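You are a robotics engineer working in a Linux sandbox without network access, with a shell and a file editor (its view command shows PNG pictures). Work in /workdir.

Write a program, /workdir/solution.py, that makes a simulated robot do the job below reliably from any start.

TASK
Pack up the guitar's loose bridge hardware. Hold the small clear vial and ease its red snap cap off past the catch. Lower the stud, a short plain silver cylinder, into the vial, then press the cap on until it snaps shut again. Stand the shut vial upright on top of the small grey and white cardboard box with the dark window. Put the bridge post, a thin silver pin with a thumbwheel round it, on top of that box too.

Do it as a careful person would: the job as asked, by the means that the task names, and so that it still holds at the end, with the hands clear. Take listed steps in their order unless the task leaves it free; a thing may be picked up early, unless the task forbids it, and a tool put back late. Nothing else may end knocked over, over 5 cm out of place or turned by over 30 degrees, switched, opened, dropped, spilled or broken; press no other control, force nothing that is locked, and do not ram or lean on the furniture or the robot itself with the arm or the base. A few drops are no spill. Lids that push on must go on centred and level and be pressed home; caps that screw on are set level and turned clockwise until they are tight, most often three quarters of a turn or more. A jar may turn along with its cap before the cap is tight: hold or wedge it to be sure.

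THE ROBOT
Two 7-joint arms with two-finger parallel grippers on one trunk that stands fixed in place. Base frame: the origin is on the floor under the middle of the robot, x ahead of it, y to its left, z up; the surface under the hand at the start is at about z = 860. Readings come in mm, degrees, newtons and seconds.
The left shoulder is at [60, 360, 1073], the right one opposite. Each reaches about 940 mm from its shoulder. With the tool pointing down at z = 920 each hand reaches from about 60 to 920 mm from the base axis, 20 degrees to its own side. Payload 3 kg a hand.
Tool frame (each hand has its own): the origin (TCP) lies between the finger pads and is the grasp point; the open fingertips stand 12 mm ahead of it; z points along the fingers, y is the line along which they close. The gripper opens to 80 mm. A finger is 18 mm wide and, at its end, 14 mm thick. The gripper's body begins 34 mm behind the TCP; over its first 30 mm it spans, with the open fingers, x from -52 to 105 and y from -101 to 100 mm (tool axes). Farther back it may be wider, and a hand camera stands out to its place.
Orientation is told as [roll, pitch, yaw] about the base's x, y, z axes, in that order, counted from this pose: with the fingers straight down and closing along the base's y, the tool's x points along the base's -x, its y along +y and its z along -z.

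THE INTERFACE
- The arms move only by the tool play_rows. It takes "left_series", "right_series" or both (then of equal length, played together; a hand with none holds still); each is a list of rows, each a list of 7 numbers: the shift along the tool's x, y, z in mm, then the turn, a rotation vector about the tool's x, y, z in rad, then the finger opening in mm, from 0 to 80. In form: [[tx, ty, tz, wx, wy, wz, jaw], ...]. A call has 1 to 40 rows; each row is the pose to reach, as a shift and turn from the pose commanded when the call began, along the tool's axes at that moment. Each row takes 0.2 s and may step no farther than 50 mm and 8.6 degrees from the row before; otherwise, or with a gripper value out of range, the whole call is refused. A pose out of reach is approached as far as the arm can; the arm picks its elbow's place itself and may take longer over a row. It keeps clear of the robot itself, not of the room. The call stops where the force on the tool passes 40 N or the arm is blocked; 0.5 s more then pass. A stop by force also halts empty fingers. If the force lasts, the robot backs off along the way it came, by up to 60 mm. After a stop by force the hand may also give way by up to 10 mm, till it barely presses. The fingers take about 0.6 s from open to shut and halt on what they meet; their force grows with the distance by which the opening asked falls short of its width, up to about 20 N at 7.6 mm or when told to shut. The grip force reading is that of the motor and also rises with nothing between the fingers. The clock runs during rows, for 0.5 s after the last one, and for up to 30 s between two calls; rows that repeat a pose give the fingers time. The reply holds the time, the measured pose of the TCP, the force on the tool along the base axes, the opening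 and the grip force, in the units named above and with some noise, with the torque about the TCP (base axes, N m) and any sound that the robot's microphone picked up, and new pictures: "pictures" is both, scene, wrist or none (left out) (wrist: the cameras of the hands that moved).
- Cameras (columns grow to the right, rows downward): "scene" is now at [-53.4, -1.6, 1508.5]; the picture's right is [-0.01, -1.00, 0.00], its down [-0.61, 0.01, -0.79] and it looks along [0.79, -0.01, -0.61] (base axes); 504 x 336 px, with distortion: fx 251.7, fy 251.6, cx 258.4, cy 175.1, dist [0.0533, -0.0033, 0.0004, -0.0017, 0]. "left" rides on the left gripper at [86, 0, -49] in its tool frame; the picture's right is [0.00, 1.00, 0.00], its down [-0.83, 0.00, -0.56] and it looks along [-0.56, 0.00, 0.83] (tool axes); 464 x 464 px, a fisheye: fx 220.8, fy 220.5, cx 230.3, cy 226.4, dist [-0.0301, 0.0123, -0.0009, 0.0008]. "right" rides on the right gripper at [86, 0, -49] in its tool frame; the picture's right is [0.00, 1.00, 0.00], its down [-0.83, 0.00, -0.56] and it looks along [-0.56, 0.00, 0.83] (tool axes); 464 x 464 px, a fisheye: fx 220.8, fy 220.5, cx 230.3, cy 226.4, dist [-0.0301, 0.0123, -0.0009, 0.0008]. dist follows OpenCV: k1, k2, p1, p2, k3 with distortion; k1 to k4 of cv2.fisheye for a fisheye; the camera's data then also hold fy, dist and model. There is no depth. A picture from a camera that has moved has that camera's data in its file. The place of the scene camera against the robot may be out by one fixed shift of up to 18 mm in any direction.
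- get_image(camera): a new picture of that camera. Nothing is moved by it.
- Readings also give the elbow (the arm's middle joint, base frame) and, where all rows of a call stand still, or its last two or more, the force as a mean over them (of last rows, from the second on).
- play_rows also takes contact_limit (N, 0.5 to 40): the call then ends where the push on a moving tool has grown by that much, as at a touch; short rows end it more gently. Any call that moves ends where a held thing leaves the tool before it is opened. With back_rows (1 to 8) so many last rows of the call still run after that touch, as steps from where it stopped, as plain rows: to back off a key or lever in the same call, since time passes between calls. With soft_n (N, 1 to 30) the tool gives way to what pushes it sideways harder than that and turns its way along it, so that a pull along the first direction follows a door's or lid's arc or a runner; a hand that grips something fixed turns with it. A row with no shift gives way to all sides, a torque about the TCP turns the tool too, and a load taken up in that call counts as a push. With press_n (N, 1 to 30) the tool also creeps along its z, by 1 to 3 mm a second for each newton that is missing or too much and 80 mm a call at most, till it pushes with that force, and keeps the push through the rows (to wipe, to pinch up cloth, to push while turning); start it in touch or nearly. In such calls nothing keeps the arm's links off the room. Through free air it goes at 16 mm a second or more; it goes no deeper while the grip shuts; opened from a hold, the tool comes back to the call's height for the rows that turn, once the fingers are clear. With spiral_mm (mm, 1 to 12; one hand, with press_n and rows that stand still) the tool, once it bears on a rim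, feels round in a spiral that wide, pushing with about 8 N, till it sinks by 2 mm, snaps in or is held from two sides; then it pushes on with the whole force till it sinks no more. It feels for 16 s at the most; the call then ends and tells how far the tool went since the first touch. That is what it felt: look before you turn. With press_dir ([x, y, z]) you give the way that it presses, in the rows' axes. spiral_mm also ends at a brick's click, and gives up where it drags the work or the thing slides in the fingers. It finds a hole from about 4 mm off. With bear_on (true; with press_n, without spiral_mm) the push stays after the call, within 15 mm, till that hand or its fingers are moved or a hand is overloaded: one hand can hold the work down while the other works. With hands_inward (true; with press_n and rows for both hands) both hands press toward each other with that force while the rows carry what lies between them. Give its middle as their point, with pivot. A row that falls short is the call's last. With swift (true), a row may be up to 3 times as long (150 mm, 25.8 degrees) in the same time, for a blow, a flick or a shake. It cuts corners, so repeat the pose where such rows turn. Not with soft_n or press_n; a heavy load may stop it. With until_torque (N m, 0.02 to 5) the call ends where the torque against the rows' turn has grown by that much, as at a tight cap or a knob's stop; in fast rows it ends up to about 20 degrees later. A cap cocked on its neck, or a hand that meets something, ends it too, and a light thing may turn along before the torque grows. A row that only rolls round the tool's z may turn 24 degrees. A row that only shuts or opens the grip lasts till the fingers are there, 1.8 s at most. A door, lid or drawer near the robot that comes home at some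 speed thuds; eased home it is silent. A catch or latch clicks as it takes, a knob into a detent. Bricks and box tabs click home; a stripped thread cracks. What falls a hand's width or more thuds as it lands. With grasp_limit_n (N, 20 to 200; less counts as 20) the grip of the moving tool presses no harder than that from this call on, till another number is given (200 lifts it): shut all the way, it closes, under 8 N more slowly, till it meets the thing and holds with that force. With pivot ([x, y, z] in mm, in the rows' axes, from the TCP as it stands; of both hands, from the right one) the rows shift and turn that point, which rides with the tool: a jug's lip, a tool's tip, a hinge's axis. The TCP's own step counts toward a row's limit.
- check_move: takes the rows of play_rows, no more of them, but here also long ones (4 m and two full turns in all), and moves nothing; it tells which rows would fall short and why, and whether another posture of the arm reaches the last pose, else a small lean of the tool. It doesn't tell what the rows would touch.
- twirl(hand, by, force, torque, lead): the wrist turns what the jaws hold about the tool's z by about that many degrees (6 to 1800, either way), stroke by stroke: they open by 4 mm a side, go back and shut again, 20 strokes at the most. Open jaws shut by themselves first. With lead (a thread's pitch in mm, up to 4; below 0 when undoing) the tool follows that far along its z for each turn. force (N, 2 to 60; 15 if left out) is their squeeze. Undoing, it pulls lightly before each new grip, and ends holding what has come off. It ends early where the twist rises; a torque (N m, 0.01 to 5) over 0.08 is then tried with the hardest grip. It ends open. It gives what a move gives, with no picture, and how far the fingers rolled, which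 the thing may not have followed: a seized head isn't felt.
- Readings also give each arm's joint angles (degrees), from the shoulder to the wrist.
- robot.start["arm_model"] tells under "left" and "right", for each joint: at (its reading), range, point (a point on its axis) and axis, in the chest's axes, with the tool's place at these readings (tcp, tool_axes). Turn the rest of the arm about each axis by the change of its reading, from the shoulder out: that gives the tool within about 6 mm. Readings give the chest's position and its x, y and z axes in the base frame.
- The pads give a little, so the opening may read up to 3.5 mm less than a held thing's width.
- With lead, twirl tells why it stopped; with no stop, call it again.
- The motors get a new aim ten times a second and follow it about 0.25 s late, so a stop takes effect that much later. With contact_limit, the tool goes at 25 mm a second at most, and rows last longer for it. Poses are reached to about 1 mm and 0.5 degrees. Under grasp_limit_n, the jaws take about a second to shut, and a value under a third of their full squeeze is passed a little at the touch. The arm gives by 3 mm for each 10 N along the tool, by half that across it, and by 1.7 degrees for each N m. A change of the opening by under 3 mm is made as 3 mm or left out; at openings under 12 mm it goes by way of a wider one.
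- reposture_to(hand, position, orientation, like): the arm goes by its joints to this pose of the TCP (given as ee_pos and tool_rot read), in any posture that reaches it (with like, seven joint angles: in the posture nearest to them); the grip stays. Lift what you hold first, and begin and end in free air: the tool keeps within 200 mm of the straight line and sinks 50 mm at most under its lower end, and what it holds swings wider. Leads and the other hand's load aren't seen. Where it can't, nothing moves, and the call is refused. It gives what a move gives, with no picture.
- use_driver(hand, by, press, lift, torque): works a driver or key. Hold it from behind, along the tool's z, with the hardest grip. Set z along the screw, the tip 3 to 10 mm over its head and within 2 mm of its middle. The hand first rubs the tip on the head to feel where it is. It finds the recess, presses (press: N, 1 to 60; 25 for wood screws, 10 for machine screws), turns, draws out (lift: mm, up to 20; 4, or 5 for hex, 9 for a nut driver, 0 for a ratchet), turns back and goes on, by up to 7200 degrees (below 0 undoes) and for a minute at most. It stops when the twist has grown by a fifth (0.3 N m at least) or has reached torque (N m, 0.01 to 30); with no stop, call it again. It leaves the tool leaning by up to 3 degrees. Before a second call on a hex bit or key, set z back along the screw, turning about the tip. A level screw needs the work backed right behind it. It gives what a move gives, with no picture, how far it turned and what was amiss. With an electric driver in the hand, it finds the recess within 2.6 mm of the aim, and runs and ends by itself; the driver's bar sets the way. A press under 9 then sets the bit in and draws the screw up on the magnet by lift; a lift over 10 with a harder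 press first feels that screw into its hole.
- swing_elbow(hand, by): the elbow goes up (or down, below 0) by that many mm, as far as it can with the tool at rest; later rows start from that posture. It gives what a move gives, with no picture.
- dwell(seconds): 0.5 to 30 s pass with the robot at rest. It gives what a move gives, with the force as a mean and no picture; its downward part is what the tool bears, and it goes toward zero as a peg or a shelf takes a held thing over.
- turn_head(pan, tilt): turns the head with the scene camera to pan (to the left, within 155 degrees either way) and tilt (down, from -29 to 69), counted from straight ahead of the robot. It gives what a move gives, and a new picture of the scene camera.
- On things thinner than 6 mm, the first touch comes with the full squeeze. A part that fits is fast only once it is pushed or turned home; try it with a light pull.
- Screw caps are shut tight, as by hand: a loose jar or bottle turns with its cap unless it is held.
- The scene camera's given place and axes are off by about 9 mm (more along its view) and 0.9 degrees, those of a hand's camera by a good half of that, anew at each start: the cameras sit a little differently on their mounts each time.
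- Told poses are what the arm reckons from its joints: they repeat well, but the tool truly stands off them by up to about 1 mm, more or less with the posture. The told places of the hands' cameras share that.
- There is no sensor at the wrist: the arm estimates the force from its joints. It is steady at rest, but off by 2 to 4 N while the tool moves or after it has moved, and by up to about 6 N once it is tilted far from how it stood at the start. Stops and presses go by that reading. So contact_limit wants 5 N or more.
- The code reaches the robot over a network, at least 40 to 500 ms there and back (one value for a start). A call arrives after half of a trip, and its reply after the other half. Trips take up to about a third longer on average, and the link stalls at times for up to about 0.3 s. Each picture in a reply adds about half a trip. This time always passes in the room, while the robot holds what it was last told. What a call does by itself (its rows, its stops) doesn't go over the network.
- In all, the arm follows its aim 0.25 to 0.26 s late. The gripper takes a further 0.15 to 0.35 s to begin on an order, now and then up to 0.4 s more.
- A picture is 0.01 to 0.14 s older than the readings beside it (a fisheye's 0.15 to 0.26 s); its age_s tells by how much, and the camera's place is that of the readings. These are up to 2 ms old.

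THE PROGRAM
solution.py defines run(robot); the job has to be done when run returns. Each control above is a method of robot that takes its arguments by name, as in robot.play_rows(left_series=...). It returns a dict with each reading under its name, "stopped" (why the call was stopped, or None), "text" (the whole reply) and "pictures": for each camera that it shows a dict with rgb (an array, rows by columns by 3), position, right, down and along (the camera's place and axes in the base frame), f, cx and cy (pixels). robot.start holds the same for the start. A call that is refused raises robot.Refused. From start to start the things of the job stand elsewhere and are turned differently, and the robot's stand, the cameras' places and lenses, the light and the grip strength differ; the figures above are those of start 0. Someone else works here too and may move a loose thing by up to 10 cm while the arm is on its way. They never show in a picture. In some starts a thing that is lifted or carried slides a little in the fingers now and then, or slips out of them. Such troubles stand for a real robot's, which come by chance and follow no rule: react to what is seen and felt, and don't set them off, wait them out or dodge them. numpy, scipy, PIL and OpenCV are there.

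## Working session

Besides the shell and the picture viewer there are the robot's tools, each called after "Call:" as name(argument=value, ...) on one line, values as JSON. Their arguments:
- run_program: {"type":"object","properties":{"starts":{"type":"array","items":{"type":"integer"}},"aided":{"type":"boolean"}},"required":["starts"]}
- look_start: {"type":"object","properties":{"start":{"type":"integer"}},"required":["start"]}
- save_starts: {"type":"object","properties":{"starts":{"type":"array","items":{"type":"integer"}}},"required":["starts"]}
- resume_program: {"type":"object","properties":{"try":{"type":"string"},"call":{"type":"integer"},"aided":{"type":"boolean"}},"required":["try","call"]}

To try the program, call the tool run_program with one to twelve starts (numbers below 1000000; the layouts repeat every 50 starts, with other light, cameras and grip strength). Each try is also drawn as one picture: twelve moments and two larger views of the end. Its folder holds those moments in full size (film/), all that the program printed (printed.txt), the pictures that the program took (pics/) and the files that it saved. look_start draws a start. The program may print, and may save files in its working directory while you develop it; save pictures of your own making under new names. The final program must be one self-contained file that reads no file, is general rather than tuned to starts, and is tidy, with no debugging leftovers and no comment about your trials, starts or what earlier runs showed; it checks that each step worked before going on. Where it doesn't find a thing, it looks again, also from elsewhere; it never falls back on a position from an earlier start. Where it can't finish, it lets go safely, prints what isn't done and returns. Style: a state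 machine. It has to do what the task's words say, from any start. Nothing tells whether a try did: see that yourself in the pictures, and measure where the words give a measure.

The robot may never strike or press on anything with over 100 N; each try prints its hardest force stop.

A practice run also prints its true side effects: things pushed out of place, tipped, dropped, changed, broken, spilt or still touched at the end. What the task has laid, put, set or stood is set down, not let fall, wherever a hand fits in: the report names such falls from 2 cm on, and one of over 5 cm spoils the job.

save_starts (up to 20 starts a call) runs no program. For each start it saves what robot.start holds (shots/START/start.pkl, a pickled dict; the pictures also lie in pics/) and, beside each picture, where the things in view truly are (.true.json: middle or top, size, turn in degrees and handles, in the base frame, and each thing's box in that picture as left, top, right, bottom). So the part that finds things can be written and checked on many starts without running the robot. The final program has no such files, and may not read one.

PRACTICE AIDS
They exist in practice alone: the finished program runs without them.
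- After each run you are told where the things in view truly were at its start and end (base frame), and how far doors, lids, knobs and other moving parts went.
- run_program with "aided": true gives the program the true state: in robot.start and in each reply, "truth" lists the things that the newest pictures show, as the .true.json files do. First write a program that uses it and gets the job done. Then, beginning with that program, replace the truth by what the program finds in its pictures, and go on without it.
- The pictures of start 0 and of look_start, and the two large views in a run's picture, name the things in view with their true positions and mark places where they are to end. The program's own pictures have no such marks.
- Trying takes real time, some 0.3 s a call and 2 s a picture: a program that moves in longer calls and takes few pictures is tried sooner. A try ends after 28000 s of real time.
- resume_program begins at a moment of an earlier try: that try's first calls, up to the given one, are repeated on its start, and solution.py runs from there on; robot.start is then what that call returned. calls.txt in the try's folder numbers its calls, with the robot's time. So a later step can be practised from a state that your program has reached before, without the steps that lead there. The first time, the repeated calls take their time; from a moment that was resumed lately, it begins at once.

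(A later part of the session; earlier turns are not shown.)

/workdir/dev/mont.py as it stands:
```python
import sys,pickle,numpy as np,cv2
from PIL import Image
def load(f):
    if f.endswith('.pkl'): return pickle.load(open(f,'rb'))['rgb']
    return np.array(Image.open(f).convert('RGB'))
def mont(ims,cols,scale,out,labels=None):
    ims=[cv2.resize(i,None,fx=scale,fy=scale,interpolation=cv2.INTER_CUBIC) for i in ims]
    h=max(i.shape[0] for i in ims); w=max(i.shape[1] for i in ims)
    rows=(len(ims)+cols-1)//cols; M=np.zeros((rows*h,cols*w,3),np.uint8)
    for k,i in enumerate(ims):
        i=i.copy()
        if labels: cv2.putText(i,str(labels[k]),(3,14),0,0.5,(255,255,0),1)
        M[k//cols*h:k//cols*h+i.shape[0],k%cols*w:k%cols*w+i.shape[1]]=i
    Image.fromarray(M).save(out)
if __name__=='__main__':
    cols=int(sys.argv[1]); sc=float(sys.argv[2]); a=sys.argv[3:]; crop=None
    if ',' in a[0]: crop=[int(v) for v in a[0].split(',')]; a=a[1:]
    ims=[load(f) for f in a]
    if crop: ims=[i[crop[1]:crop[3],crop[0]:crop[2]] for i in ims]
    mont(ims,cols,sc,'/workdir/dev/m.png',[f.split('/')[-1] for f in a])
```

Call:
run_program(starts=[40,41,42,43,44,45,46,47,48,49])

```text
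start 40: the program ran to its end; ended at 327 s after 195 calls; force stops 0; side effects: none; picture: runs/040_start40/film.png
truly, at the start (base frame, mm): fret wire vial middle [550.0, 100.0, 878.0], turned -90.0 degrees; tailpiece stud middle [847.0, -210.0, 868.0], turned -90.0 degrees; bridge box middle [798.0, -262.0, 876.0], turned -68.0 degrees; bridge post middle [646.0, 237.0, 867.0], turned 63.0 degrees; red vial cap middle [550.0, 100.0, 902.0], turned -90.0 degrees; unfinished guitar body middle [598.0, -340.0, 899.0], turned -95.0 degrees; body routing template middle [520.0, -238.0, 868.0], turned -90.0 degrees; green pencil middle [659.0, -467.0, 925.0], turned 121.0 degrees; box flap middle [773.0, -203.0, 877.0], turned to -0.0 degrees (shut 0.0, open 150.0); cavity cover template middle [695.0, -50.0, 862.0], turned -90.0 degrees; test box level knob middle [802.0, -78.0, 903.0], turned to 0.0 degrees (shut 0.0, open 270.0); drill chuck key middle [782.0, -351.0, 869.0], turned -180.0 degrees; pickup test box middle [789.0, -103.0, 880.0], turned -122.0 degrees; vernier caliper middle [712.0, -43.0, 866.0], turned -106.0 degrees; small yellow screwdriver middle [793.0, -367.0, 866.0], turned 43.0 degrees; caliper slider middle [734.0, 11.0, 867.0], slid to -0.0 (shut 0.0, open 110.0)
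truly, at the end (base frame, mm): fret wire vial middle [813.0, -298.0, 911.0], turned 89.0 degrees; tailpiece stud middle [812.0, -299.0, 904.0], turned 94.0 degrees; bridge box middle [798.0, -262.0, 876.0], turned -68.0 degrees; bridge post middle [780.0, -230.0, 900.0], turned -158.0 degrees; red vial cap middle [813.0, -298.0, 935.0], turned 89.0 degrees; box flap middle [773.0, -203.0, 877.0], turned to -0.0 degrees (shut 0.0, open 150.0); test box toggle switch middle [753.0, -130.0, 908.0], turned to 32.0 degrees (shut 32.0, open -32.0); pickup test box middle [789.0, -103.0, 880.0], turned -122.0 degrees; test box level knob middle [802.0, -78.0, 903.0], turned to 0.0 degrees (shut 0.0, open 270.0); drill chuck key middle [782.0, -351.0, 869.0], turned -180.0 degrees; small yellow screwdriver middle [793.0, -367.0, 866.0], turned 43.0 degrees; amber screwdriver middle [814.0, -371.0, 868.0], turned 53.0 degrees; long steel ruler middle [972.0, -314.0, 886.0], turned -107.0 degrees; vernier caliper middle [712.0, -43.0, 866.0], turned -106.0 degrees; cavity cover template middle [695.0, -50.0, 862.0], turned -90.0 degrees; black centre punch middle [806.0, -424.0, 865.0], turned -123.0 degrees
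truly, parts that move: box flap turns from 0 (shut) to 150 (open) degrees: -0 at the start, -0 to -0 on the way, -0 at the end; test box level knob turns from 0 (shut) to 270 (open) degrees: 0 at the start, 0 to 0 on the way, 0 at the end; caliper slider slides from 0 (shut) to 110 (open) mm: -0 at the start, -0 to -0 on the way, -0 at the end; middle bench drawer slides from 0 (shut) to 340 (open) mm: 0 at the start, 0 to 0 on the way, 0 at the end; test box toggle switch turns from 32 (shut) to -32 (open) degrees: 32 at the start, 32 to 32 on the way, 32 at the end; notebook cover turns from 0 (shut) to 175 (open) degrees: -0 at the start, -0 to -0 on the way, -0 at the end; right bench drawer slides from 0 (shut) to 340 (open) mm: 62 at the start, 62 to 62 on the way, 62 at the end
take_post: the fingers didn't get round the post
The job is done.

start 41: the program ran to its end; ended at 387 s after 224 calls; force stops 0; side effects: none; picture: runs/040_start41/film.png
truly, at the start (base frame, mm): fret wire vial middle [500.0, 150.0, 878.0], turned -90.0 degrees; tailpiece stud middle [797.0, -160.0, 868.0], turned -90.0 degrees; bridge box middle [748.0, -212.0, 876.0], turned -68.0 degrees; bridge post middle [494.0, 248.0, 867.0], turned -113.0 degrees; unfinished guitar body middle [548.0, -290.0, 899.0], turned -95.0 degrees; body routing template middle [471.0, -188.0, 868.0], turned -90.0 degrees; green pencil middle [609.0, -417.0, 925.0], turned 121.0 degrees; box flap middle [723.0, -153.0, 877.0], turned to -0.0 degrees (shut 0.0, open 150.0); red vial cap middle [500.0, 150.0, 902.0], turned -90.0 degrees; drill chuck key middle [732.0, -300.0, 869.0], turned -180.0 degrees; small yellow screwdriver middle [743.0, -316.0, 866.0],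 turned 43.0 degrees; pickup test box middle [739.0, -53.0, 880.0], turned -122.0 degrees; test box level knob middle [752.0, -28.0, 903.0], turned to 0.0 degrees (shut 0.0, open 270.0); cavity cover template middle [645.0, 0.0, 862.0], turned -90.0 degrees; amber screwdriver middle [764.0, -320.0, 868.0], turned 53.0 degrees; vernier caliper middle [662.0, 8.0, 866.0], turned -106.0 degrees
truly, at the end (base frame, mm): fret wire vial middle [762.0, -250.0, 911.0], turned 73.0 degrees; tailpiece stud middle [760.0, -251.0, 904.0], turned 87.0 degrees; bridge box middle [748.0, -212.0, 876.0], turned -68.0 degrees; bridge post middle [732.0, -173.0, 900.0], turned 117.0 degrees; red vial cap middle [762.0, -250.0, 935.0], turned 73.0 degrees; box flap middle [723.0, -153.0, 877.0], turned to 0.0 degrees (shut 0.0, open 150.0); test box toggle switch middle [703.0, -80.0, 908.0], turned to 32.0 degrees (shut 32.0, open -32.0); pickup test box middle [739.0, -53.0, 880.0], turned -122.0 degrees; test box level knob middle [752.0, -28.0, 903.0], turned to 0.0 degrees (shut 0.0, open 270.0); drill chuck key middle [732.0, -300.0, 869.0], turned -180.0 degrees; small yellow screwdriver middle [743.0, -316.0, 866.0], turned 43.0 degrees; amber screwdriver middle [764.0, -320.0, 868.0], turned 53.0 degrees; long steel ruler middle [922.0, -264.0, 886.0], turned -107.0 degrees; black centre punch middle [757.0, -373.0, 865.0], turned -123.0 degrees; cavity cover template middle [645.0, 0.0, 862.0], turned -90.0 degrees; vernier caliper middle [662.0, 8.0, 866.0], turned -106.0 degrees
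truly, parts that move: box flap turns from 0 (shut) to 150 (open) degrees: -0 at the start, -0 to -0 on the way, 0 at the end; test box level knob turns from 0 (shut) to 270 (open) degrees: 0 at the start, 0 to 0 on the way, 0 at the end; caliper slider slides from 0 (shut) to 110 (open) mm: -0 at the start, -0 to -0 on the way, -0 at the end; test box toggle switch turns from 32 (shut) to -32 (open) degrees: 32 at the start, 32 to 32 on the way, 32 at the end; middle bench drawer slides from 0 (shut) to 340 (open) mm: 0 at the start, 0 to 0 on the way, 0 at the end; bench lamp switch turns from -28 (shut) to 28 (open) degrees: 28 at the start, 28 to 28 on the way, 28 at the end; ceiling spotlight switch turns from -28 (shut) to 28 (open) degrees: 28 at the start, 28 to 28 on the way, 28 at the end; notebook cover turns from 0 (shut) to 175 (open) degrees: -0 at the start, -0 to -0 on the way, -0 at the end
set_aside: the post slipped out of the left hand
The job is done.

start 42: the program ran to its end; ended at 286 s after 163 calls; force stops 0; side effects: none; picture: runs/040_start42/film.png
truly, at the start (base frame, mm): fret wire vial middle [500.0, 100.0, 878.0], turned -90.0 degrees; tailpiece stud middle [797.0, -210.0, 868.0], turned -90.0 degrees; bridge box middle [748.0, -262.0, 876.0], turned -68.0 degrees; bridge post middle [412.0, 125.0, 867.0], turned 12.0 degrees; red vial cap middle [500.0, 100.0, 902.0], turned -90.0 degrees; body routing template middle [470.0, -238.0, 868.0], turned -90.0 degrees; unfinished guitar body middle [548.0, -340.0, 899.0], turned -95.0 degrees; maple headstock veneer middle [695.0, 380.0, 861.0], turned -93.0 degrees; caliper slider middle [684.0, 11.0, 867.0], slid to -0.0 (shut 0.0, open 110.0);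 box flap middle [723.0, -203.0, 877.0], turned to -0.0 degrees (shut 0.0, open 150.0); green pencil middle [609.0, -467.0, 925.0], turned 121.0 degrees; black humbucker pickup middle [820.0, 220.0, 869.0], turned -69.0 degrees; cavity cover template middle [645.0, -50.0, 862.0], turned -90.0 degrees; test box level knob middle [752.0, -78.0, 903.0], turned to 0.0 degrees (shut 0.0, open 270.0); pickup test box middle [739.0, -103.0, 880.0], turned -122.0 degrees; vernier caliper middle [662.0, -42.0, 866.0], turned -106.0 degrees
truly, at the end (base frame, mm): fret wire vial middle [761.0, -298.0, 911.0], turned 90.0 degrees; tailpiece stud middle [760.0, -299.0, 904.0], turned 94.0 degrees; bridge box middle [748.0, -262.0, 876.0], turned -68.0 degrees; bridge post middle [730.0, -223.0, 900.0], turned 117.0 degrees; red vial cap middle [761.0, -298.0, 935.0], turned 89.0 degrees; box flap middle [723.0, -203.0, 877.0], turned to -0.0 degrees (shut 0.0, open 150.0); test box toggle switch middle [703.0, -130.0, 908.0], turned to 32.0 degrees (shut 32.0, open -32.0); pickup test box middle [739.0, -103.0, 880.0], turned -122.0 degrees; test box level knob middle [752.0, -78.0, 903.0], turned to 0.0 degrees (shut 0.0, open 270.0); drill chuck key middle [732.0, -351.0, 869.0], turned -180.0 degrees; small yellow screwdriver middle [743.0, -367.0, 866.0], turned 43.0 degrees; amber screwdriver middle [764.0, -371.0, 868.0], turned 53.0 degrees; long steel ruler middle [922.0, -314.0, 886.0], turned -107.0 degrees; cavity cover template middle [645.0, -50.0, 862.0], turned -90.0 degrees; vernier caliper middle [662.0, -42.0, 866.0], turned -106.0 degrees; black centre punch middle [756.0, -424.0, 865.0], turned -123.0 degrees
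truly, parts that move: caliper slider slides from 0 (shut) to 110 (open) mm: -0 at the start, -0 to -0 on the way, -0 at the end; box flap turns from 0 (shut) to 150 (open) degrees: -0 at the start, -0 to -0 on the way, -0 at the end; test box level knob turns from 0 (shut) to 270 (open) degrees: 0 at the start, 0 to 0 on the way, 0 at the end; middle bench drawer slides from 0 (shut) to 340 (open) mm: 0 at the start, 0 to 0 on the way, 0 at the end; test box toggle switch turns from 32 (shut) to -32 (open) degrees: 32 at the start, 32 to 32 on the way, 32 at the end; ceiling spotlight switch turns from -28 (shut) to 28 (open) degrees: 28 at the start, 28 to 28 on the way, 28 at the end; bench lamp switch turns from -28 (shut) to 28 (open) degrees: 28 at the start, 28 to 28 on the way, 28 at the end; notebook cover turns from 0 (shut) to 175 (open) degrees: -0 at the start, -0 to -0 on the way, -0 at the end
The job is done.

start 43: the program ran to its end; ended at 314 s after 174 calls; force stops 0; side effects: none; picture: runs/040_start43/film.png
truly, at the start (base frame, mm): fret wire vial middle [500.0, 100.0, 878.0], turned -90.0 degrees; tailpiece stud middle [797.0, -210.0, 868.0], turned -90.0 degrees; bridge box middle [748.0, -262.0, 876.0], turned -68.0 degrees; bridge post middle [614.0, 154.0, 867.0], turned -149.0 degrees; red vial cap middle [500.0, 100.0, 902.0], turned -90.0 degrees; unfinished guitar body middle [548.0, -340.0, 899.0], turned -95.0 degrees; body routing template middle [471.0, -238.0, 868.0], turned -90.0 degrees; green pencil middle [609.0, -467.0, 925.0], turned 121.0 degrees; maple headstock veneer middle [695.0, 380.0, 861.0], turned -93.0 degrees; black humbucker pickup middle [820.0, 220.0, 869.0], turned -69.0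 degrees; caliper slider middle [684.0, 11.0, 867.0], slid to -0.0 (shut 0.0, open 110.0); drill chuck key middle [732.0, -350.0, 869.0], turned -180.0 degrees; box flap middle [723.0, -203.0, 877.0], turned to -0.0 degrees (shut 0.0, open 150.0); glue brush middle [800.0, 421.0, 867.0], turned -77.0 degrees; small yellow screwdriver middle [743.0, -366.0, 866.0], turned 43.0 degrees; vernier caliper middle [662.0, -42.0, 866.0], turned -106.0 degrees
truly, at the end (base frame, mm): fret wire vial middle [762.0, -297.0, 911.0], turned 89.0 degrees; tailpiece stud middle [761.0, -298.0, 904.0], turned 93.0 degrees; bridge box middle [748.0, -262.0, 876.0], turned -68.0 degrees; bridge post middle [732.0, -224.0, 900.0], turned 113.0 degrees; red vial cap middle [762.0, -297.0, 935.0], turned 89.0 degrees; box flap middle [723.0, -203.0, 877.0], turned to 0.0 degrees (shut 0.0, open 150.0); test box toggle switch middle [703.0, -130.0, 908.0], turned to 32.0 degrees (shut 32.0, open -32.0); pickup test box middle [739.0, -103.0, 880.0], turned -122.0 degrees; test box level knob middle [752.0, -78.0, 903.0], turned to 0.0 degrees (shut 0.0, open 270.0); drill chuck key middle [732.0, -350.0, 869.0], turned -180.0 degrees; small yellow screwdriver middle [743.0, -366.0, 866.0], turned 43.0 degrees; amber screwdriver middle [764.0, -370.0, 868.0], turned 53.0 degrees; long steel ruler middle [922.0, -314.0, 886.0], turned -107.0 degrees; vernier caliper middle [662.0, -42.0, 866.0], turned -106.0 degrees; cavity cover template middle [645.0, -50.0, 862.0], turned -90.0 degrees; black centre punch middle [757.0, -423.0, 865.0], turned -123.0 degrees
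truly, parts that move: caliper slider slides from 0 (shut) to 110 (open) mm: -0 at the start, -0 to -0 on the way, -0 at the end; box flap turns from 0 (shut) to 150 (open) degrees: -0 at the start, -0 to -0 on the way, 0 at the end; middle bench drawer slides from 0 (shut) to 340 (open) mm: 0 at the start, 0 to 0 on the way, 0 at the end; test box toggle switch turns from 32 (shut) to -32 (open) degrees: 32 at the start, 32 to 32 on the way, 32 at the end; test box level knob turns from 0 (shut) to 270 (open) degrees: 0 at the start, 0 to 0 on the way, 0 at the end; bench lamp switch turns from -28 (shut) to 28 (open) degrees: 28 at the start, 28 to 28 on the way, 28 at the end; notebook cover turns from 0 (shut) to 175 (open) degrees: -0 at the start, -0 to -0 on the way, -0 at the end; right bench drawer slides from 0 (shut) to 340 (open) mm: 62 at the start, 62 to 62 on the way, 62 at the end
The job is done.

start 44: the program ran to its end; ended at 365 s after 211 calls; force stops 0; side effects: none; picture: runs/040_start44/film.png
truly, at the start (base frame, mm): fret wire vial middle [500.0, 50.0, 878.0], turned -90.0 degrees; tailpiece stud middle [797.0, -260.0, 868.0], turned -90.0 degrees; bridge box middle [748.0, -312.0, 876.0], turned -68.0 degrees; bridge post middle [458.0, 211.0, 867.0], turned 141.0 degrees; unfinished guitar body middle [548.0, -390.0, 899.0], turned -95.0 degrees; body routing template middle [471.0, -288.0, 868.0], turned -90.0 degrees; red vial cap middle [500.0, 50.0, 902.0], turned -90.0 degrees; green pencil middle [609.0, -517.0, 925.0], turned 121.0 degrees; box flap middle [723.0, -253.0, 877.0], turned to -0.0 degrees (shut 0.0, open 150.0); drill chuck key middle [732.0, -400.0, 869.0], turned -180.0 degrees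; small yellow screwdriver middle [743.0, -416.0, 866.0], turned 43.0 degrees; pickup test box middle [739.0, -153.0, 880.0], turned -122.0 degrees; test box level knob middle [752.0, -128.0, 903.0], turned to 0.0 degrees (shut 0.0, open 270.0); amber screwdriver middle [764.0, -420.0, 868.0], turned 53.0 degrees; cavity cover template middle [645.0, -100.0, 862.0], turned -90.0 degrees; caliper slider middle [684.0, -39.0, 867.0], slid to -0.0 (shut 0.0, open 110.0)
truly, at the end (base frame, mm): fret wire vial middle [762.0, -348.0, 911.0], turned 92.0 degrees; tailpiece stud middle [761.0, -348.0, 904.0], turned 85.0 degrees; bridge box middle [748.0, -312.0, 876.0], turned -68.0 degrees; bridge post middle [732.0, -274.0, 900.0], turned 113.0 degrees; red vial cap middle [762.0, -348.0, 935.0], turned -175.0 degrees; box flap middle [723.0, -253.0, 877.0], turned to -0.0 degrees (shut 0.0, open 150.0); test box toggle switch middle [703.0, -180.0, 908.0], turned to 32.0 degrees (shut 32.0, open -32.0); pickup test box middle [739.0, -153.0, 880.0], turned -122.0 degrees; test box level knob middle [752.0, -128.0, 903.0], turned to 0.0 degrees (shut 0.0, open 270.0); drill chuck key middle [732.0, -400.0, 869.0], turned -180.0 degrees; small yellow screwdriver middle [743.0, -416.0, 866.0], turned 43.0 degrees; amber screwdriver middle [764.0, -420.0, 868.0], turned 53.0 degrees; long steel ruler middle [922.0, -364.0, 886.0], turned -107.0 degrees; cavity cover template middle [645.0, -100.0, 862.0], turned -90.0 degrees; vernier caliper middle [662.0, -92.0, 866.0], turned -106.0 degrees; black centre punch middle [757.0, -473.0, 865.0], turned -123.0 degrees
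truly, parts that move: box flap turns from 0 (shut) to 150 (open) degrees: -0 at the start, -0 to -0 on the way, -0 at the end; test box level knob turns from 0 (shut) to 270 (open) degrees: 0 at the start, 0 to 0 on the way, 0 at the end; caliper slider slides from 0 (shut) to 110 (open) mm: -0 at the start, -0 to -0 on the way, -0 at the end; middle bench drawer slides from 0 (shut) to 340 (open) mm: 0 at the start, 0 to 0 on the way, 0 at the end; test box toggle switch turns from 32 (shut) to -32 (open) degrees: 32 at the start, 32 to 32 on the way, 32 at the end; ceiling spotlight switch turns from -28 (shut) to 28 (open) degrees: 28 at the start, 28 to 28 on the way, 28 at the end; right bench drawer slides from 0 (shut) to 340 (open) mm: 62 at the start, 62 to 62 on the way, 62 at the end; notebook cover turns from 0 (shut) to 175 (open) degrees: -0 at the start, -0 to -0 on the way, -0 at the end
shut_vial: the cap slipped out of the right hand
The job is done.

start 45: the program ran to its end; ended at 474 s after 274 calls; force stops 0; side effects: none; picture: runs/040_start45/film.png
truly, at the start (base frame, mm): fret wire vial middle [550.0, 100.0, 878.0], turned -90.0 degrees; tailpiece stud middle [847.0, -210.0, 868.0], turned -90.0 degrees; bridge box middle [798.0, -262.0, 876.0], turned -68.0 degrees; bridge post middle [586.0, 238.0, 867.0], turned 41.0 degrees; unfinished guitar body middle [598.0, -340.0, 899.0], turned -95.0 degrees; red vial cap middle [550.0, 100.0, 902.0], turned -90.0 degrees; green pencil middle [659.0, -467.0, 925.0], turned 121.0 degrees; body routing template middle [520.0, -238.0, 868.0], turned -90.0 degrees; box flap middle [773.0, -203.0, 877.0], turned to -0.0 degrees (shut 0.0, open 150.0); drill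 chuck key middle [782.0, -351.0, 869.0], turned -180.0 degrees; small yellow screwdriver middle [793.0, -367.0, 866.0], turned 43.0 degrees; amber screwdriver middle [814.0, -371.0, 868.0], turned 53.0 degrees; black centre punch middle [806.0, -424.0, 865.0], turned -123.0 degrees; pickup test box middle [789.0, -103.0, 880.0], turned -122.0 degrees; test box level knob middle [802.0, -78.0, 903.0], turned to 0.0 degrees (shut 0.0, open 270.0); cavity cover template middle [695.0, -50.0, 862.0], turned -90.0 degrees
truly, at the end (base frame, mm): fret wire vial middle [813.0, -298.0, 911.0], turned 90.0 degrees; tailpiece stud middle [813.0, -298.0, 904.0], turned 81.0 degrees; bridge box middle [798.0, -262.0, 876.0], turned -68.0 degrees; bridge post middle [782.0, -223.0, 900.0], turned 109.0 degrees; red vial cap middle [813.0, -298.0, 935.0], turned -22.0 degrees; box flap middle [773.0, -203.0, 877.0], turned to 0.0 degrees (shut 0.0, open 150.0); test box toggle switch middle [753.0, -130.0, 908.0], turned to 32.0 degrees (shut 32.0, open -32.0); pickup test box middle [789.0, -103.0, 880.0], turned -122.0 degrees; test box level knob middle [802.0, -78.0, 903.0], turned to 0.0 degrees (shut 0.0, open 270.0); drill chuck key middle [782.0, -351.0, 869.0], turned -180.0 degrees; small yellow screwdriver middle [793.0, -367.0, 866.0], turned 43.0 degrees; amber screwdriver middle [814.0, -371.0, 868.0], turned 53.0 degrees; long steel ruler middle [972.0, -314.0, 886.0], turned -107.0 degrees; vernier caliper middle [712.0, -43.0, 866.0], turned -106.0 degrees; cavity cover template middle [695.0, -50.0, 862.0], turned -90.0 degrees; black centre punch middle [806.0, -424.0, 865.0], turned -123.0 degrees
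truly, parts that move: box flap turns from 0 (shut) to 150 (open) degrees: -0 at the start, -0 to -0 on the way, 0 at the end; test box level knob turns from 0 (shut) to 270 (open) degrees: 0 at the start, 0 to 0 on the way, 0 at the end; middle bench drawer slides from 0 (shut) to 340 (open) mm: 0 at the start, 0 to 0 on the way, 0 at the end; caliper slider slides from 0 (shut) to 110 (open) mm: -0 at the start, -0 to -0 on the way, -0 at the end; test box toggle switch turns from 32 (shut) to -32 (open) degrees: 32 at the start, 32 to 32 on the way, 32 at the end; notebook cover turns from 0 (shut) to 175 (open) degrees: -0 at the start, -0 to -0 on the way, -0 at the end; right bench drawer slides from 0 (shut) to 340 (open) mm: 62 at the start, 62 to 62 on the way, 62 at the end
park: the cap slipped out of the right hand
insert_stud: the stud slipped out of the right hand
insert_stud: the stud slipped out of the right hand
The job is done.

start 46: the program ran to its end; ended at 304 s after 181 calls; force stops 0; side effects: none; picture: runs/040_start46/film.png
truly, at the start (base frame, mm): fret wire vial middle [500.0, 150.0, 878.0], turned -90.0 degrees; tailpiece stud middle [797.0, -160.0, 868.0], turned -90.0 degrees; bridge box middle [748.0, -212.0, 876.0], turned -68.0 degrees; bridge post middle [451.0, 316.0, 867.0], turned 54.0 degrees; unfinished guitar body middle [548.0, -290.0, 899.0], turned -95.0 degrees; green pencil middle [609.0, -417.0, 925.0], turned 121.0 degrees; body routing template middle [471.0, -188.0, 868.0], turned -90.0 degrees; box flap middle [723.0, -153.0, 877.0], turned to -0.0 degrees (shut 0.0, open 150.0); drill chuck key middle [732.0, -300.0, 869.0], turned -180.0 degrees; red vial cap middle [500.0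, 150.0, 902.0], turned -90.0 degrees; small yellow screwdriver middle [743.0, -316.0, 866.0], turned 43.0 degrees; amber screwdriver middle [764.0, -320.0, 868.0], turned 53.0 degrees; pickup test box middle [739.0, -53.0, 880.0], turned -122.0 degrees; test box level knob middle [752.0, -28.0, 903.0], turned to 0.0 degrees (shut 0.0, open 270.0); black centre punch middle [757.0, -373.0, 865.0], turned -123.0 degrees; cavity cover template middle [645.0, 0.0, 862.0], turned -90.0 degrees
truly, at the end (base frame, mm): fret wire vial middle [760.0, -249.0, 911.0], turned 90.0 degrees; tailpiece stud middle [760.0, -250.0, 904.0], turned 88.0 degrees; bridge box middle [748.0, -212.0, 876.0], turned -68.0 degrees; bridge post middle [732.0, -174.0, 900.0], turned 111.0 degrees; red vial cap middle [760.0, -249.0, 935.0], turned 90.0 degrees; box flap middle [723.0, -153.0, 877.0], turned to 0.0 degrees (shut 0.0, open 150.0); test box toggle switch middle [703.0, -80.0, 908.0], turned to 32.0 degrees (shut 32.0, open -32.0); pickup test box middle [739.0, -53.0, 880.0], turned -122.0 degrees; test box level knob middle [752.0, -28.0, 903.0], turned to 0.0 degrees (shut 0.0, open 270.0); drill chuck key middle [732.0, -300.0, 869.0], turned -180.0 degrees; small yellow screwdriver middle [743.0, -316.0, 866.0], turned 43.0 degrees; amber screwdriver middle [764.0, -320.0, 868.0], turned 53.0 degrees; long steel ruler middle [922.0, -264.0, 886.0], turned -107.0 degrees; vernier caliper middle [662.0, 8.0, 866.0], turned -106.0 degrees; cavity cover template middle [645.0, 0.0, 862.0], turned -90.0 degrees; black centre punch middle [757.0, -373.0, 865.0], turned -123.0 degrees
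truly, parts that move: box flap turns from 0 (shut) to 150 (open) degrees: -0 at the start, -0 to -0 on the way, 0 at the end; test box level knob turns from 0 (shut) to 270 (open) degrees: 0 at the start, 0 to 0 on the way, 0 at the end; caliper slider slides from 0 (shut) to 110 (open) mm: -0 at the start, -0 to -0 on the way, -0 at the end; test box toggle switch turns from 32 (shut) to -32 (open) degrees: 32 at the start, 32 to 32 on the way, 32 at the end; middle bench drawer slides from 0 (shut) to 340 (open) mm: 0 at the start, 0 to 0 on the way, 0 at the end; notebook cover turns from 0 (shut) to 175 (open) degrees: -0 at the start, -0 to -0 on the way, -0 at the end
The job is done.

start 47: the program ran to its end; ended at 267 s after 159 calls; force stops 0; side effects: none; picture: runs/040_start47/film.png
truly, at the start (base frame, mm): fret wire vial middle [500.0, 100.0, 878.0], turned -90.0 degrees; tailpiece stud middle [797.0, -210.0, 868.0], turned -90.0 degrees; bridge box middle [748.0, -262.0, 876.0], turned -68.0 degrees; bridge post middle [511.0, 176.0, 867.0], turned -156.0 degrees; unfinished guitar body middle [548.0, -340.0, 899.0], turned -95.0 degrees; body routing template middle [470.0, -238.0, 868.0], turned -90.0 degrees; red vial cap middle [500.0, 100.0, 902.0], turned -90.0 degrees; green pencil middle [609.0, -467.0, 925.0], turned 121.0 degrees; box flap middle [723.0, -203.0, 877.0], turned to -0.0 degrees (shut 0.0, open 150.0); cavity cover template middle [645.0, -50.0, 862.0], turned -90.0 degrees; drill chuck key middle [732.0, -351.0, 869.0], turned -180.0 degrees; maple headstock veneer middle [695.0, 380.0, 861.0], turned -93.0 degrees; pickup test box middle [739.0, -103.0, 880.0], turned -122.0 degrees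; caliper slider middle [684.0, 11.0, 867.0], slid to -0.0 (shut 0.0, open 110.0); test box level knob middle [752.0, -78.0, 903.0], turned to 0.0 degrees (shut 0.0, open 270.0); black humbucker pickup middle [820.0, 220.0, 869.0], turned -69.0 degrees
truly, at the end (base frame, mm): fret wire vial middle [762.0, -298.0, 911.0], turned 89.0 degrees; tailpiece stud middle [760.0, -299.0, 904.0], turned 87.0 degrees; bridge box middle [748.0, -262.0, 876.0], turned -68.0 degrees; bridge post middle [733.0, -224.0, 900.0], turned 111.0 degrees; red vial cap middle [762.0, -298.0, 935.0], turned 89.0 degrees; box flap middle [723.0, -203.0, 877.0], turned to -0.0 degrees (shut 0.0, open 150.0); test box toggle switch middle [703.0, -130.0, 908.0], turned to 32.0 degrees (shut 32.0, open -32.0); pickup test box middle [739.0, -103.0, 880.0], turned -122.0 degrees; test box level knob middle [752.0, -78.0, 903.0], turned to 0.0 degrees (shut 0.0, open 270.0); drill chuck key middle [732.0, -351.0, 869.0], turned -180.0 degrees; small yellow screwdriver middle [743.0, -367.0, 866.0], turned 43.0 degrees; amber screwdriver middle [764.0, -371.0, 868.0], turned 53.0 degrees; long steel ruler middle [922.0, -314.0, 886.0], turned -107.0 degrees; vernier caliper middle [662.0, -42.0, 866.0], turned -106.0 degrees; cavity cover template middle [645.0, -50.0, 862.0], turned -90.0 degrees; black centre punch middle [756.0, -424.0, 865.0], turned -123.0 degrees
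truly, parts that move: box flap turns from 0 (shut) to 150 (open) degrees: -0 at the start, -0 to -0 on the way, -0 at the end; caliper slider slides from 0 (shut) to 110 (open) mm: -0 at the start, -0 to -0 on the way, -0 at the end; test box level knob turns from 0 (shut) to 270 (open) degrees: 0 at the start, 0 to 0 on the way, 0 at the end; middle bench drawer slides from 0 (shut) to 340 (open) mm: 0 at the start, 0 to 0 on the way, 0 at the end; test box toggle switch turns from 32 (shut) to -32 (open) degrees: 32 at the start, 32 to 32 on the way, 32 at the end; ceiling spotlight switch turns from -28 (shut) to 28 (open) degrees: 28 at the start, 28 to 28 on the way, 28 at the end; bench lamp switch turns from -28 (shut) to 28 (open) degrees: 28 at the start, 28 to 28 on the way, 28 at the end; notebook cover turns from 0 (shut) to 175 (open) degrees: -0 at the start, -0 to -0 on the way, -0 at the end
The job is done.

start 48: the program ran to its end; ended at 347 s after 195 calls; force stops 0; side effects: none; picture: runs/040_start48/film.png
truly, at the start (base frame, mm): fret wire vial middle [500.0, 50.0, 878.0], turned -90.0 degrees; tailpiece stud middle [797.0, -260.0, 868.0], turned -90.0 degrees; bridge box middle [748.0, -312.0, 876.0], turned -68.0 degrees; bridge post middle [569.0, 201.0, 867.0], turned -163.0 degrees; red vial cap middle [500.0, 50.0, 902.0], turned -90.0 degrees; body routing template middle [470.0, -288.0, 868.0], turned -90.0 degrees; unfinished guitar body middle [548.0, -390.0, 899.0], turned -95.0 degrees; box flap middle [723.0, -253.0, 877.0], turned to -0.0 degrees (shut 0.0, open 150.0); cavity cover template middle [645.0, -100.0, 862.0], turned -90.0 degrees; maple headstock veneer middle [695.0, 330.0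, 861.0], turned -93.0 degrees; test box level knob middle [752.0, -128.0, 903.0], turned to 0.0 degrees (shut 0.0, open 270.0); vernier caliper middle [662.0, -92.0, 866.0], turned -106.0 degrees; pickup test box middle [739.0, -153.0, 880.0], turned -122.0 degrees; caliper slider middle [684.0, -39.0, 867.0], slid to -0.0 (shut 0.0, open 110.0); green pencil middle [609.0, -517.0, 925.0], turned 121.0 degrees; black humbucker pickup middle [820.0, 170.0, 869.0], turned -69.0 degrees
truly, at the end (base frame, mm): fret wire vial middle [761.0, -348.0, 911.0], turned 74.0 degrees; tailpiece stud middle [761.0, -349.0, 904.0], turned 98.0 degrees; bridge box middle [748.0, -312.0, 876.0], turned -68.0 degrees; bridge post middle [731.0, -273.0, 900.0], turned 109.0 degrees; red vial cap middle [761.0, -348.0, 935.0], turned 50.0 degrees; box flap middle [723.0, -253.0, 877.0], turned to 0.0 degrees (shut 0.0, open 150.0); test box toggle switch middle [703.0, -180.0, 908.0], turned to 32.0 degrees (shut 32.0, open -32.0); pickup test box middle [739.0, -153.0, 880.0], turned -122.0 degrees; test box level knob middle [752.0, -128.0, 903.0], turned to 0.0 degrees (shut 0.0, open 270.0); drill chuck key middle [732.0, -401.0, 869.0], turned -180.0 degrees; small yellow screwdriver middle [743.0, -417.0, 866.0], turned 43.0 degrees; amber screwdriver middle [764.0, -421.0, 868.0], turned 53.0 degrees; long steel ruler middle [922.0, -364.0, 886.0], turned -107.0 degrees; vernier caliper middle [662.0, -92.0, 866.0], turned -106.0 degrees; cavity cover template middle [645.0, -100.0, 862.0], turned -90.0 degrees; black centre punch middle [756.0, -474.0, 865.0], turned -123.0 degrees
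truly, parts that move: box flap turns from 0 (shut) to 150 (open) degrees: -0 at the start, -0 to -0 on the way, 0 at the end; test box level knob turns from 0 (shut) to 270 (open) degrees: 0 at the start, 0 to 0 on the way, 0 at the end; caliper slider slides from 0 (shut) to 110 (open) mm: -0 at the start, -0 to -0 on the way, -0 at the end; middle bench drawer slides from 0 (shut) to 340 (open) mm: 0 at the start, 0 to 0 on the way, 0 at the end; test box toggle switch turns from 32 (shut) to -32 (open) degrees: 32 at the start, 32 to 32 on the way, 32 at the end; notebook cover turns from 0 (shut) to 175 (open) degrees: -0 at the start, -0 to -0 on the way, -0 at the end; right bench drawer slides from 0 (shut) to 340 (open) mm: 62 at the start, 62 to 62 on the way, 62 at the end
take_post: the fingers didn't get round the post
The job is done.

start 49: the program ran to its end; ended at 393 s after 182 calls; force stops 0; side effects: none; picture: runs/040_start49/film.png
truly, at the start (base frame, mm): fret wire vial middle [500.0, 50.0, 878.0], turned -90.0 degrees; tailpiece stud middle [797.0, -260.0, 868.0], turned -90.0 degrees; bridge box middle [748.0, -312.0, 876.0], turned -68.0 degrees; bridge post middle [528.0, 299.0, 867.0], turned 39.0 degrees; red vial cap middle [500.0, 50.0, 902.0], turned -90.0 degrees; unfinished guitar body middle [548.0, -390.0, 899.0], turned -95.0 degrees; body routing template middle [470.0, -288.0, 868.0], turned -90.0 degrees; box flap middle [723.0, -253.0, 877.0], turned to -0.0 degrees (shut 0.0, open 150.0); cavity cover template middle [645.0, -100.0, 862.0], turned -90.0 degrees; green pencil middle [609.0, -517.0, 925.0], turned 121.0 degrees; test box level knob middle [752.0, -128.0, 903.0], turned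 to 0.0 degrees (shut 0.0, open 270.0); pickup test box middle [739.0, -153.0, 880.0], turned -122.0 degrees; vernier caliper middle [662.0, -92.0, 866.0], turned -106.0 degrees; maple headstock veneer middle [695.0, 330.0, 861.0], turned -93.0 degrees; caliper slider middle [684.0, -39.0, 867.0], slid to -0.0 (shut 0.0, open 110.0); drill chuck key middle [732.0, -401.0, 869.0], turned -180.0 degrees
truly, at the end (base frame, mm): fret wire vial middle [760.0, -347.0, 911.0], turned 90.0 degrees; tailpiece stud middle [761.0, -348.0, 904.0], turned 97.0 degrees; bridge box middle [748.0, -312.0, 876.0], turned -68.0 degrees; bridge post middle [732.0, -274.0, 900.0], turned 117.0 degrees; red vial cap middle [760.0, -347.0, 935.0], turned 90.0 degrees; box flap middle [723.0, -253.0, 877.0], turned to 0.0 degrees (shut 0.0, open 150.0); test box toggle switch middle [703.0, -180.0, 908.0], turned to 32.0 degrees (shut 32.0, open -32.0); pickup test box middle [739.0, -153.0, 880.0], turned -122.0 degrees; test box level knob middle [752.0, -128.0, 903.0], turned to 0.0 degrees (shut 0.0, open 270.0); drill chuck key middle [732.0, -401.0, 869.0], turned -180.0 degrees; small yellow screwdriver middle [743.0, -417.0, 866.0], turned 43.0 degrees; amber screwdriver middle [764.0, -421.0, 868.0], turned 53.0 degrees; long steel ruler middle [922.0, -364.0, 886.0], turned -107.0 degrees; vernier caliper middle [662.0, -92.0, 866.0], turned -106.0 degrees; cavity cover template middle [645.0, -100.0, 862.0], turned -90.0 degrees; black centre punch middle [756.0, -474.0, 865.0], turned -123.0 degrees
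truly, parts that move: box flap turns from 0 (shut) to 150 (open) degrees: -0 at the start, -0 to -0 on the way, 0 at the end; test box level knob turns from 0 (shut) to 270 (open) degrees: 0 at the start, 0 to 0 on the way, 0 at the end; caliper slider slides from 0 (shut) to 110 (open) mm: -0 at the start, -0 to -0 on the way, -0 at the end; middle bench drawer slides from 0 (shut) to 340 (open) mm: 0 at the start, 0 to 0 on the way, 0 at the end; test box toggle switch turns from 32 (shut) to -32 (open) degrees: 32 at the start, 32 to 32 on the way, 32 at the end; ceiling spotlight switch turns from -28 (shut) to 28 (open) degrees: 28 at the start, 28 to 28 on the way, 28 at the end; bench lamp switch turns from -28 (shut) to 28 (open) degrees: 28 at the start, 28 to 28 on the way, 28 at the end; right bench drawer slides from 0 (shut) to 340 (open) mm: 62 at the start, 62 to 62 on the way, 62 at the end
The job is done.
```

```bash
cd /workdir/runs; F=""; for s in 40 41 42 43 44 45 46 47 48 49; do f=$(ls 040_start$s/pics/*_right.png | tail -1); cp $f /tmp/s$s.png; F="$F /tmp/s$s.png"; done; python3 /workdir/dev/mont.py 5 1.15 100,0,364,300 $F; cd /workdir; diff solution.py runs/040_start49/solution.py && echo "same as tested"; grep -nE "open\(|truth|pickle|imwrite|\.save|start [0-9]" solution.py; awk 'length>120' solution.py; wc -l solution.py; for r in runs/038* runs/039* runs/040*; do echo -n "$(grep -c slipped $r/printed.txt)"; done; echo; grep -l slipped runs/03[89]*/printed.txt runs/040*/printed.txt | wc -l; grep -lE "didn't get round|missed" runs/03[89]*/printed.txt runs/040*/printed.txt | wc -l; grep -L "The job is done" runs/03[89]*/printed.txt runs/040*/printed.txt
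```

```text
same as tested
1321 solution.py
2000001001010010000061000100130000
10
10
```

View /workdir/dev/m.png

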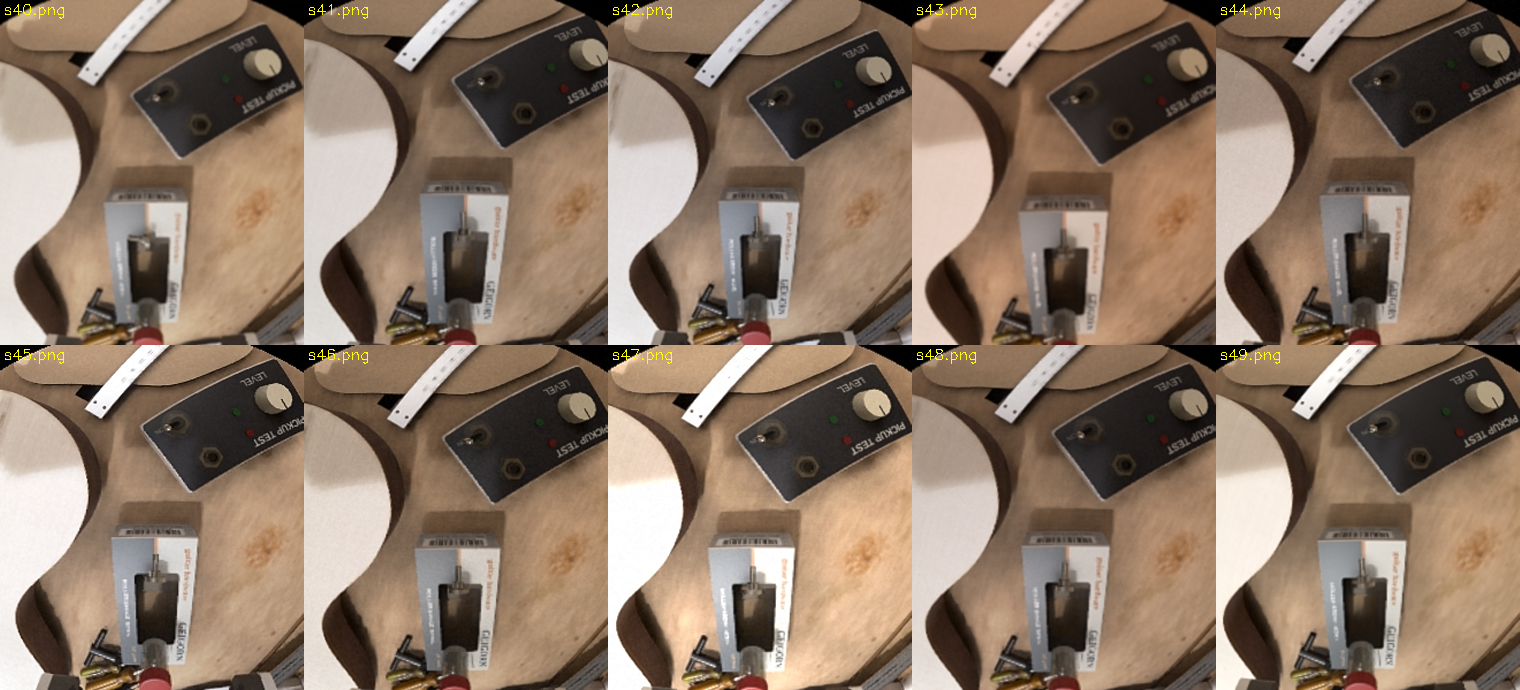

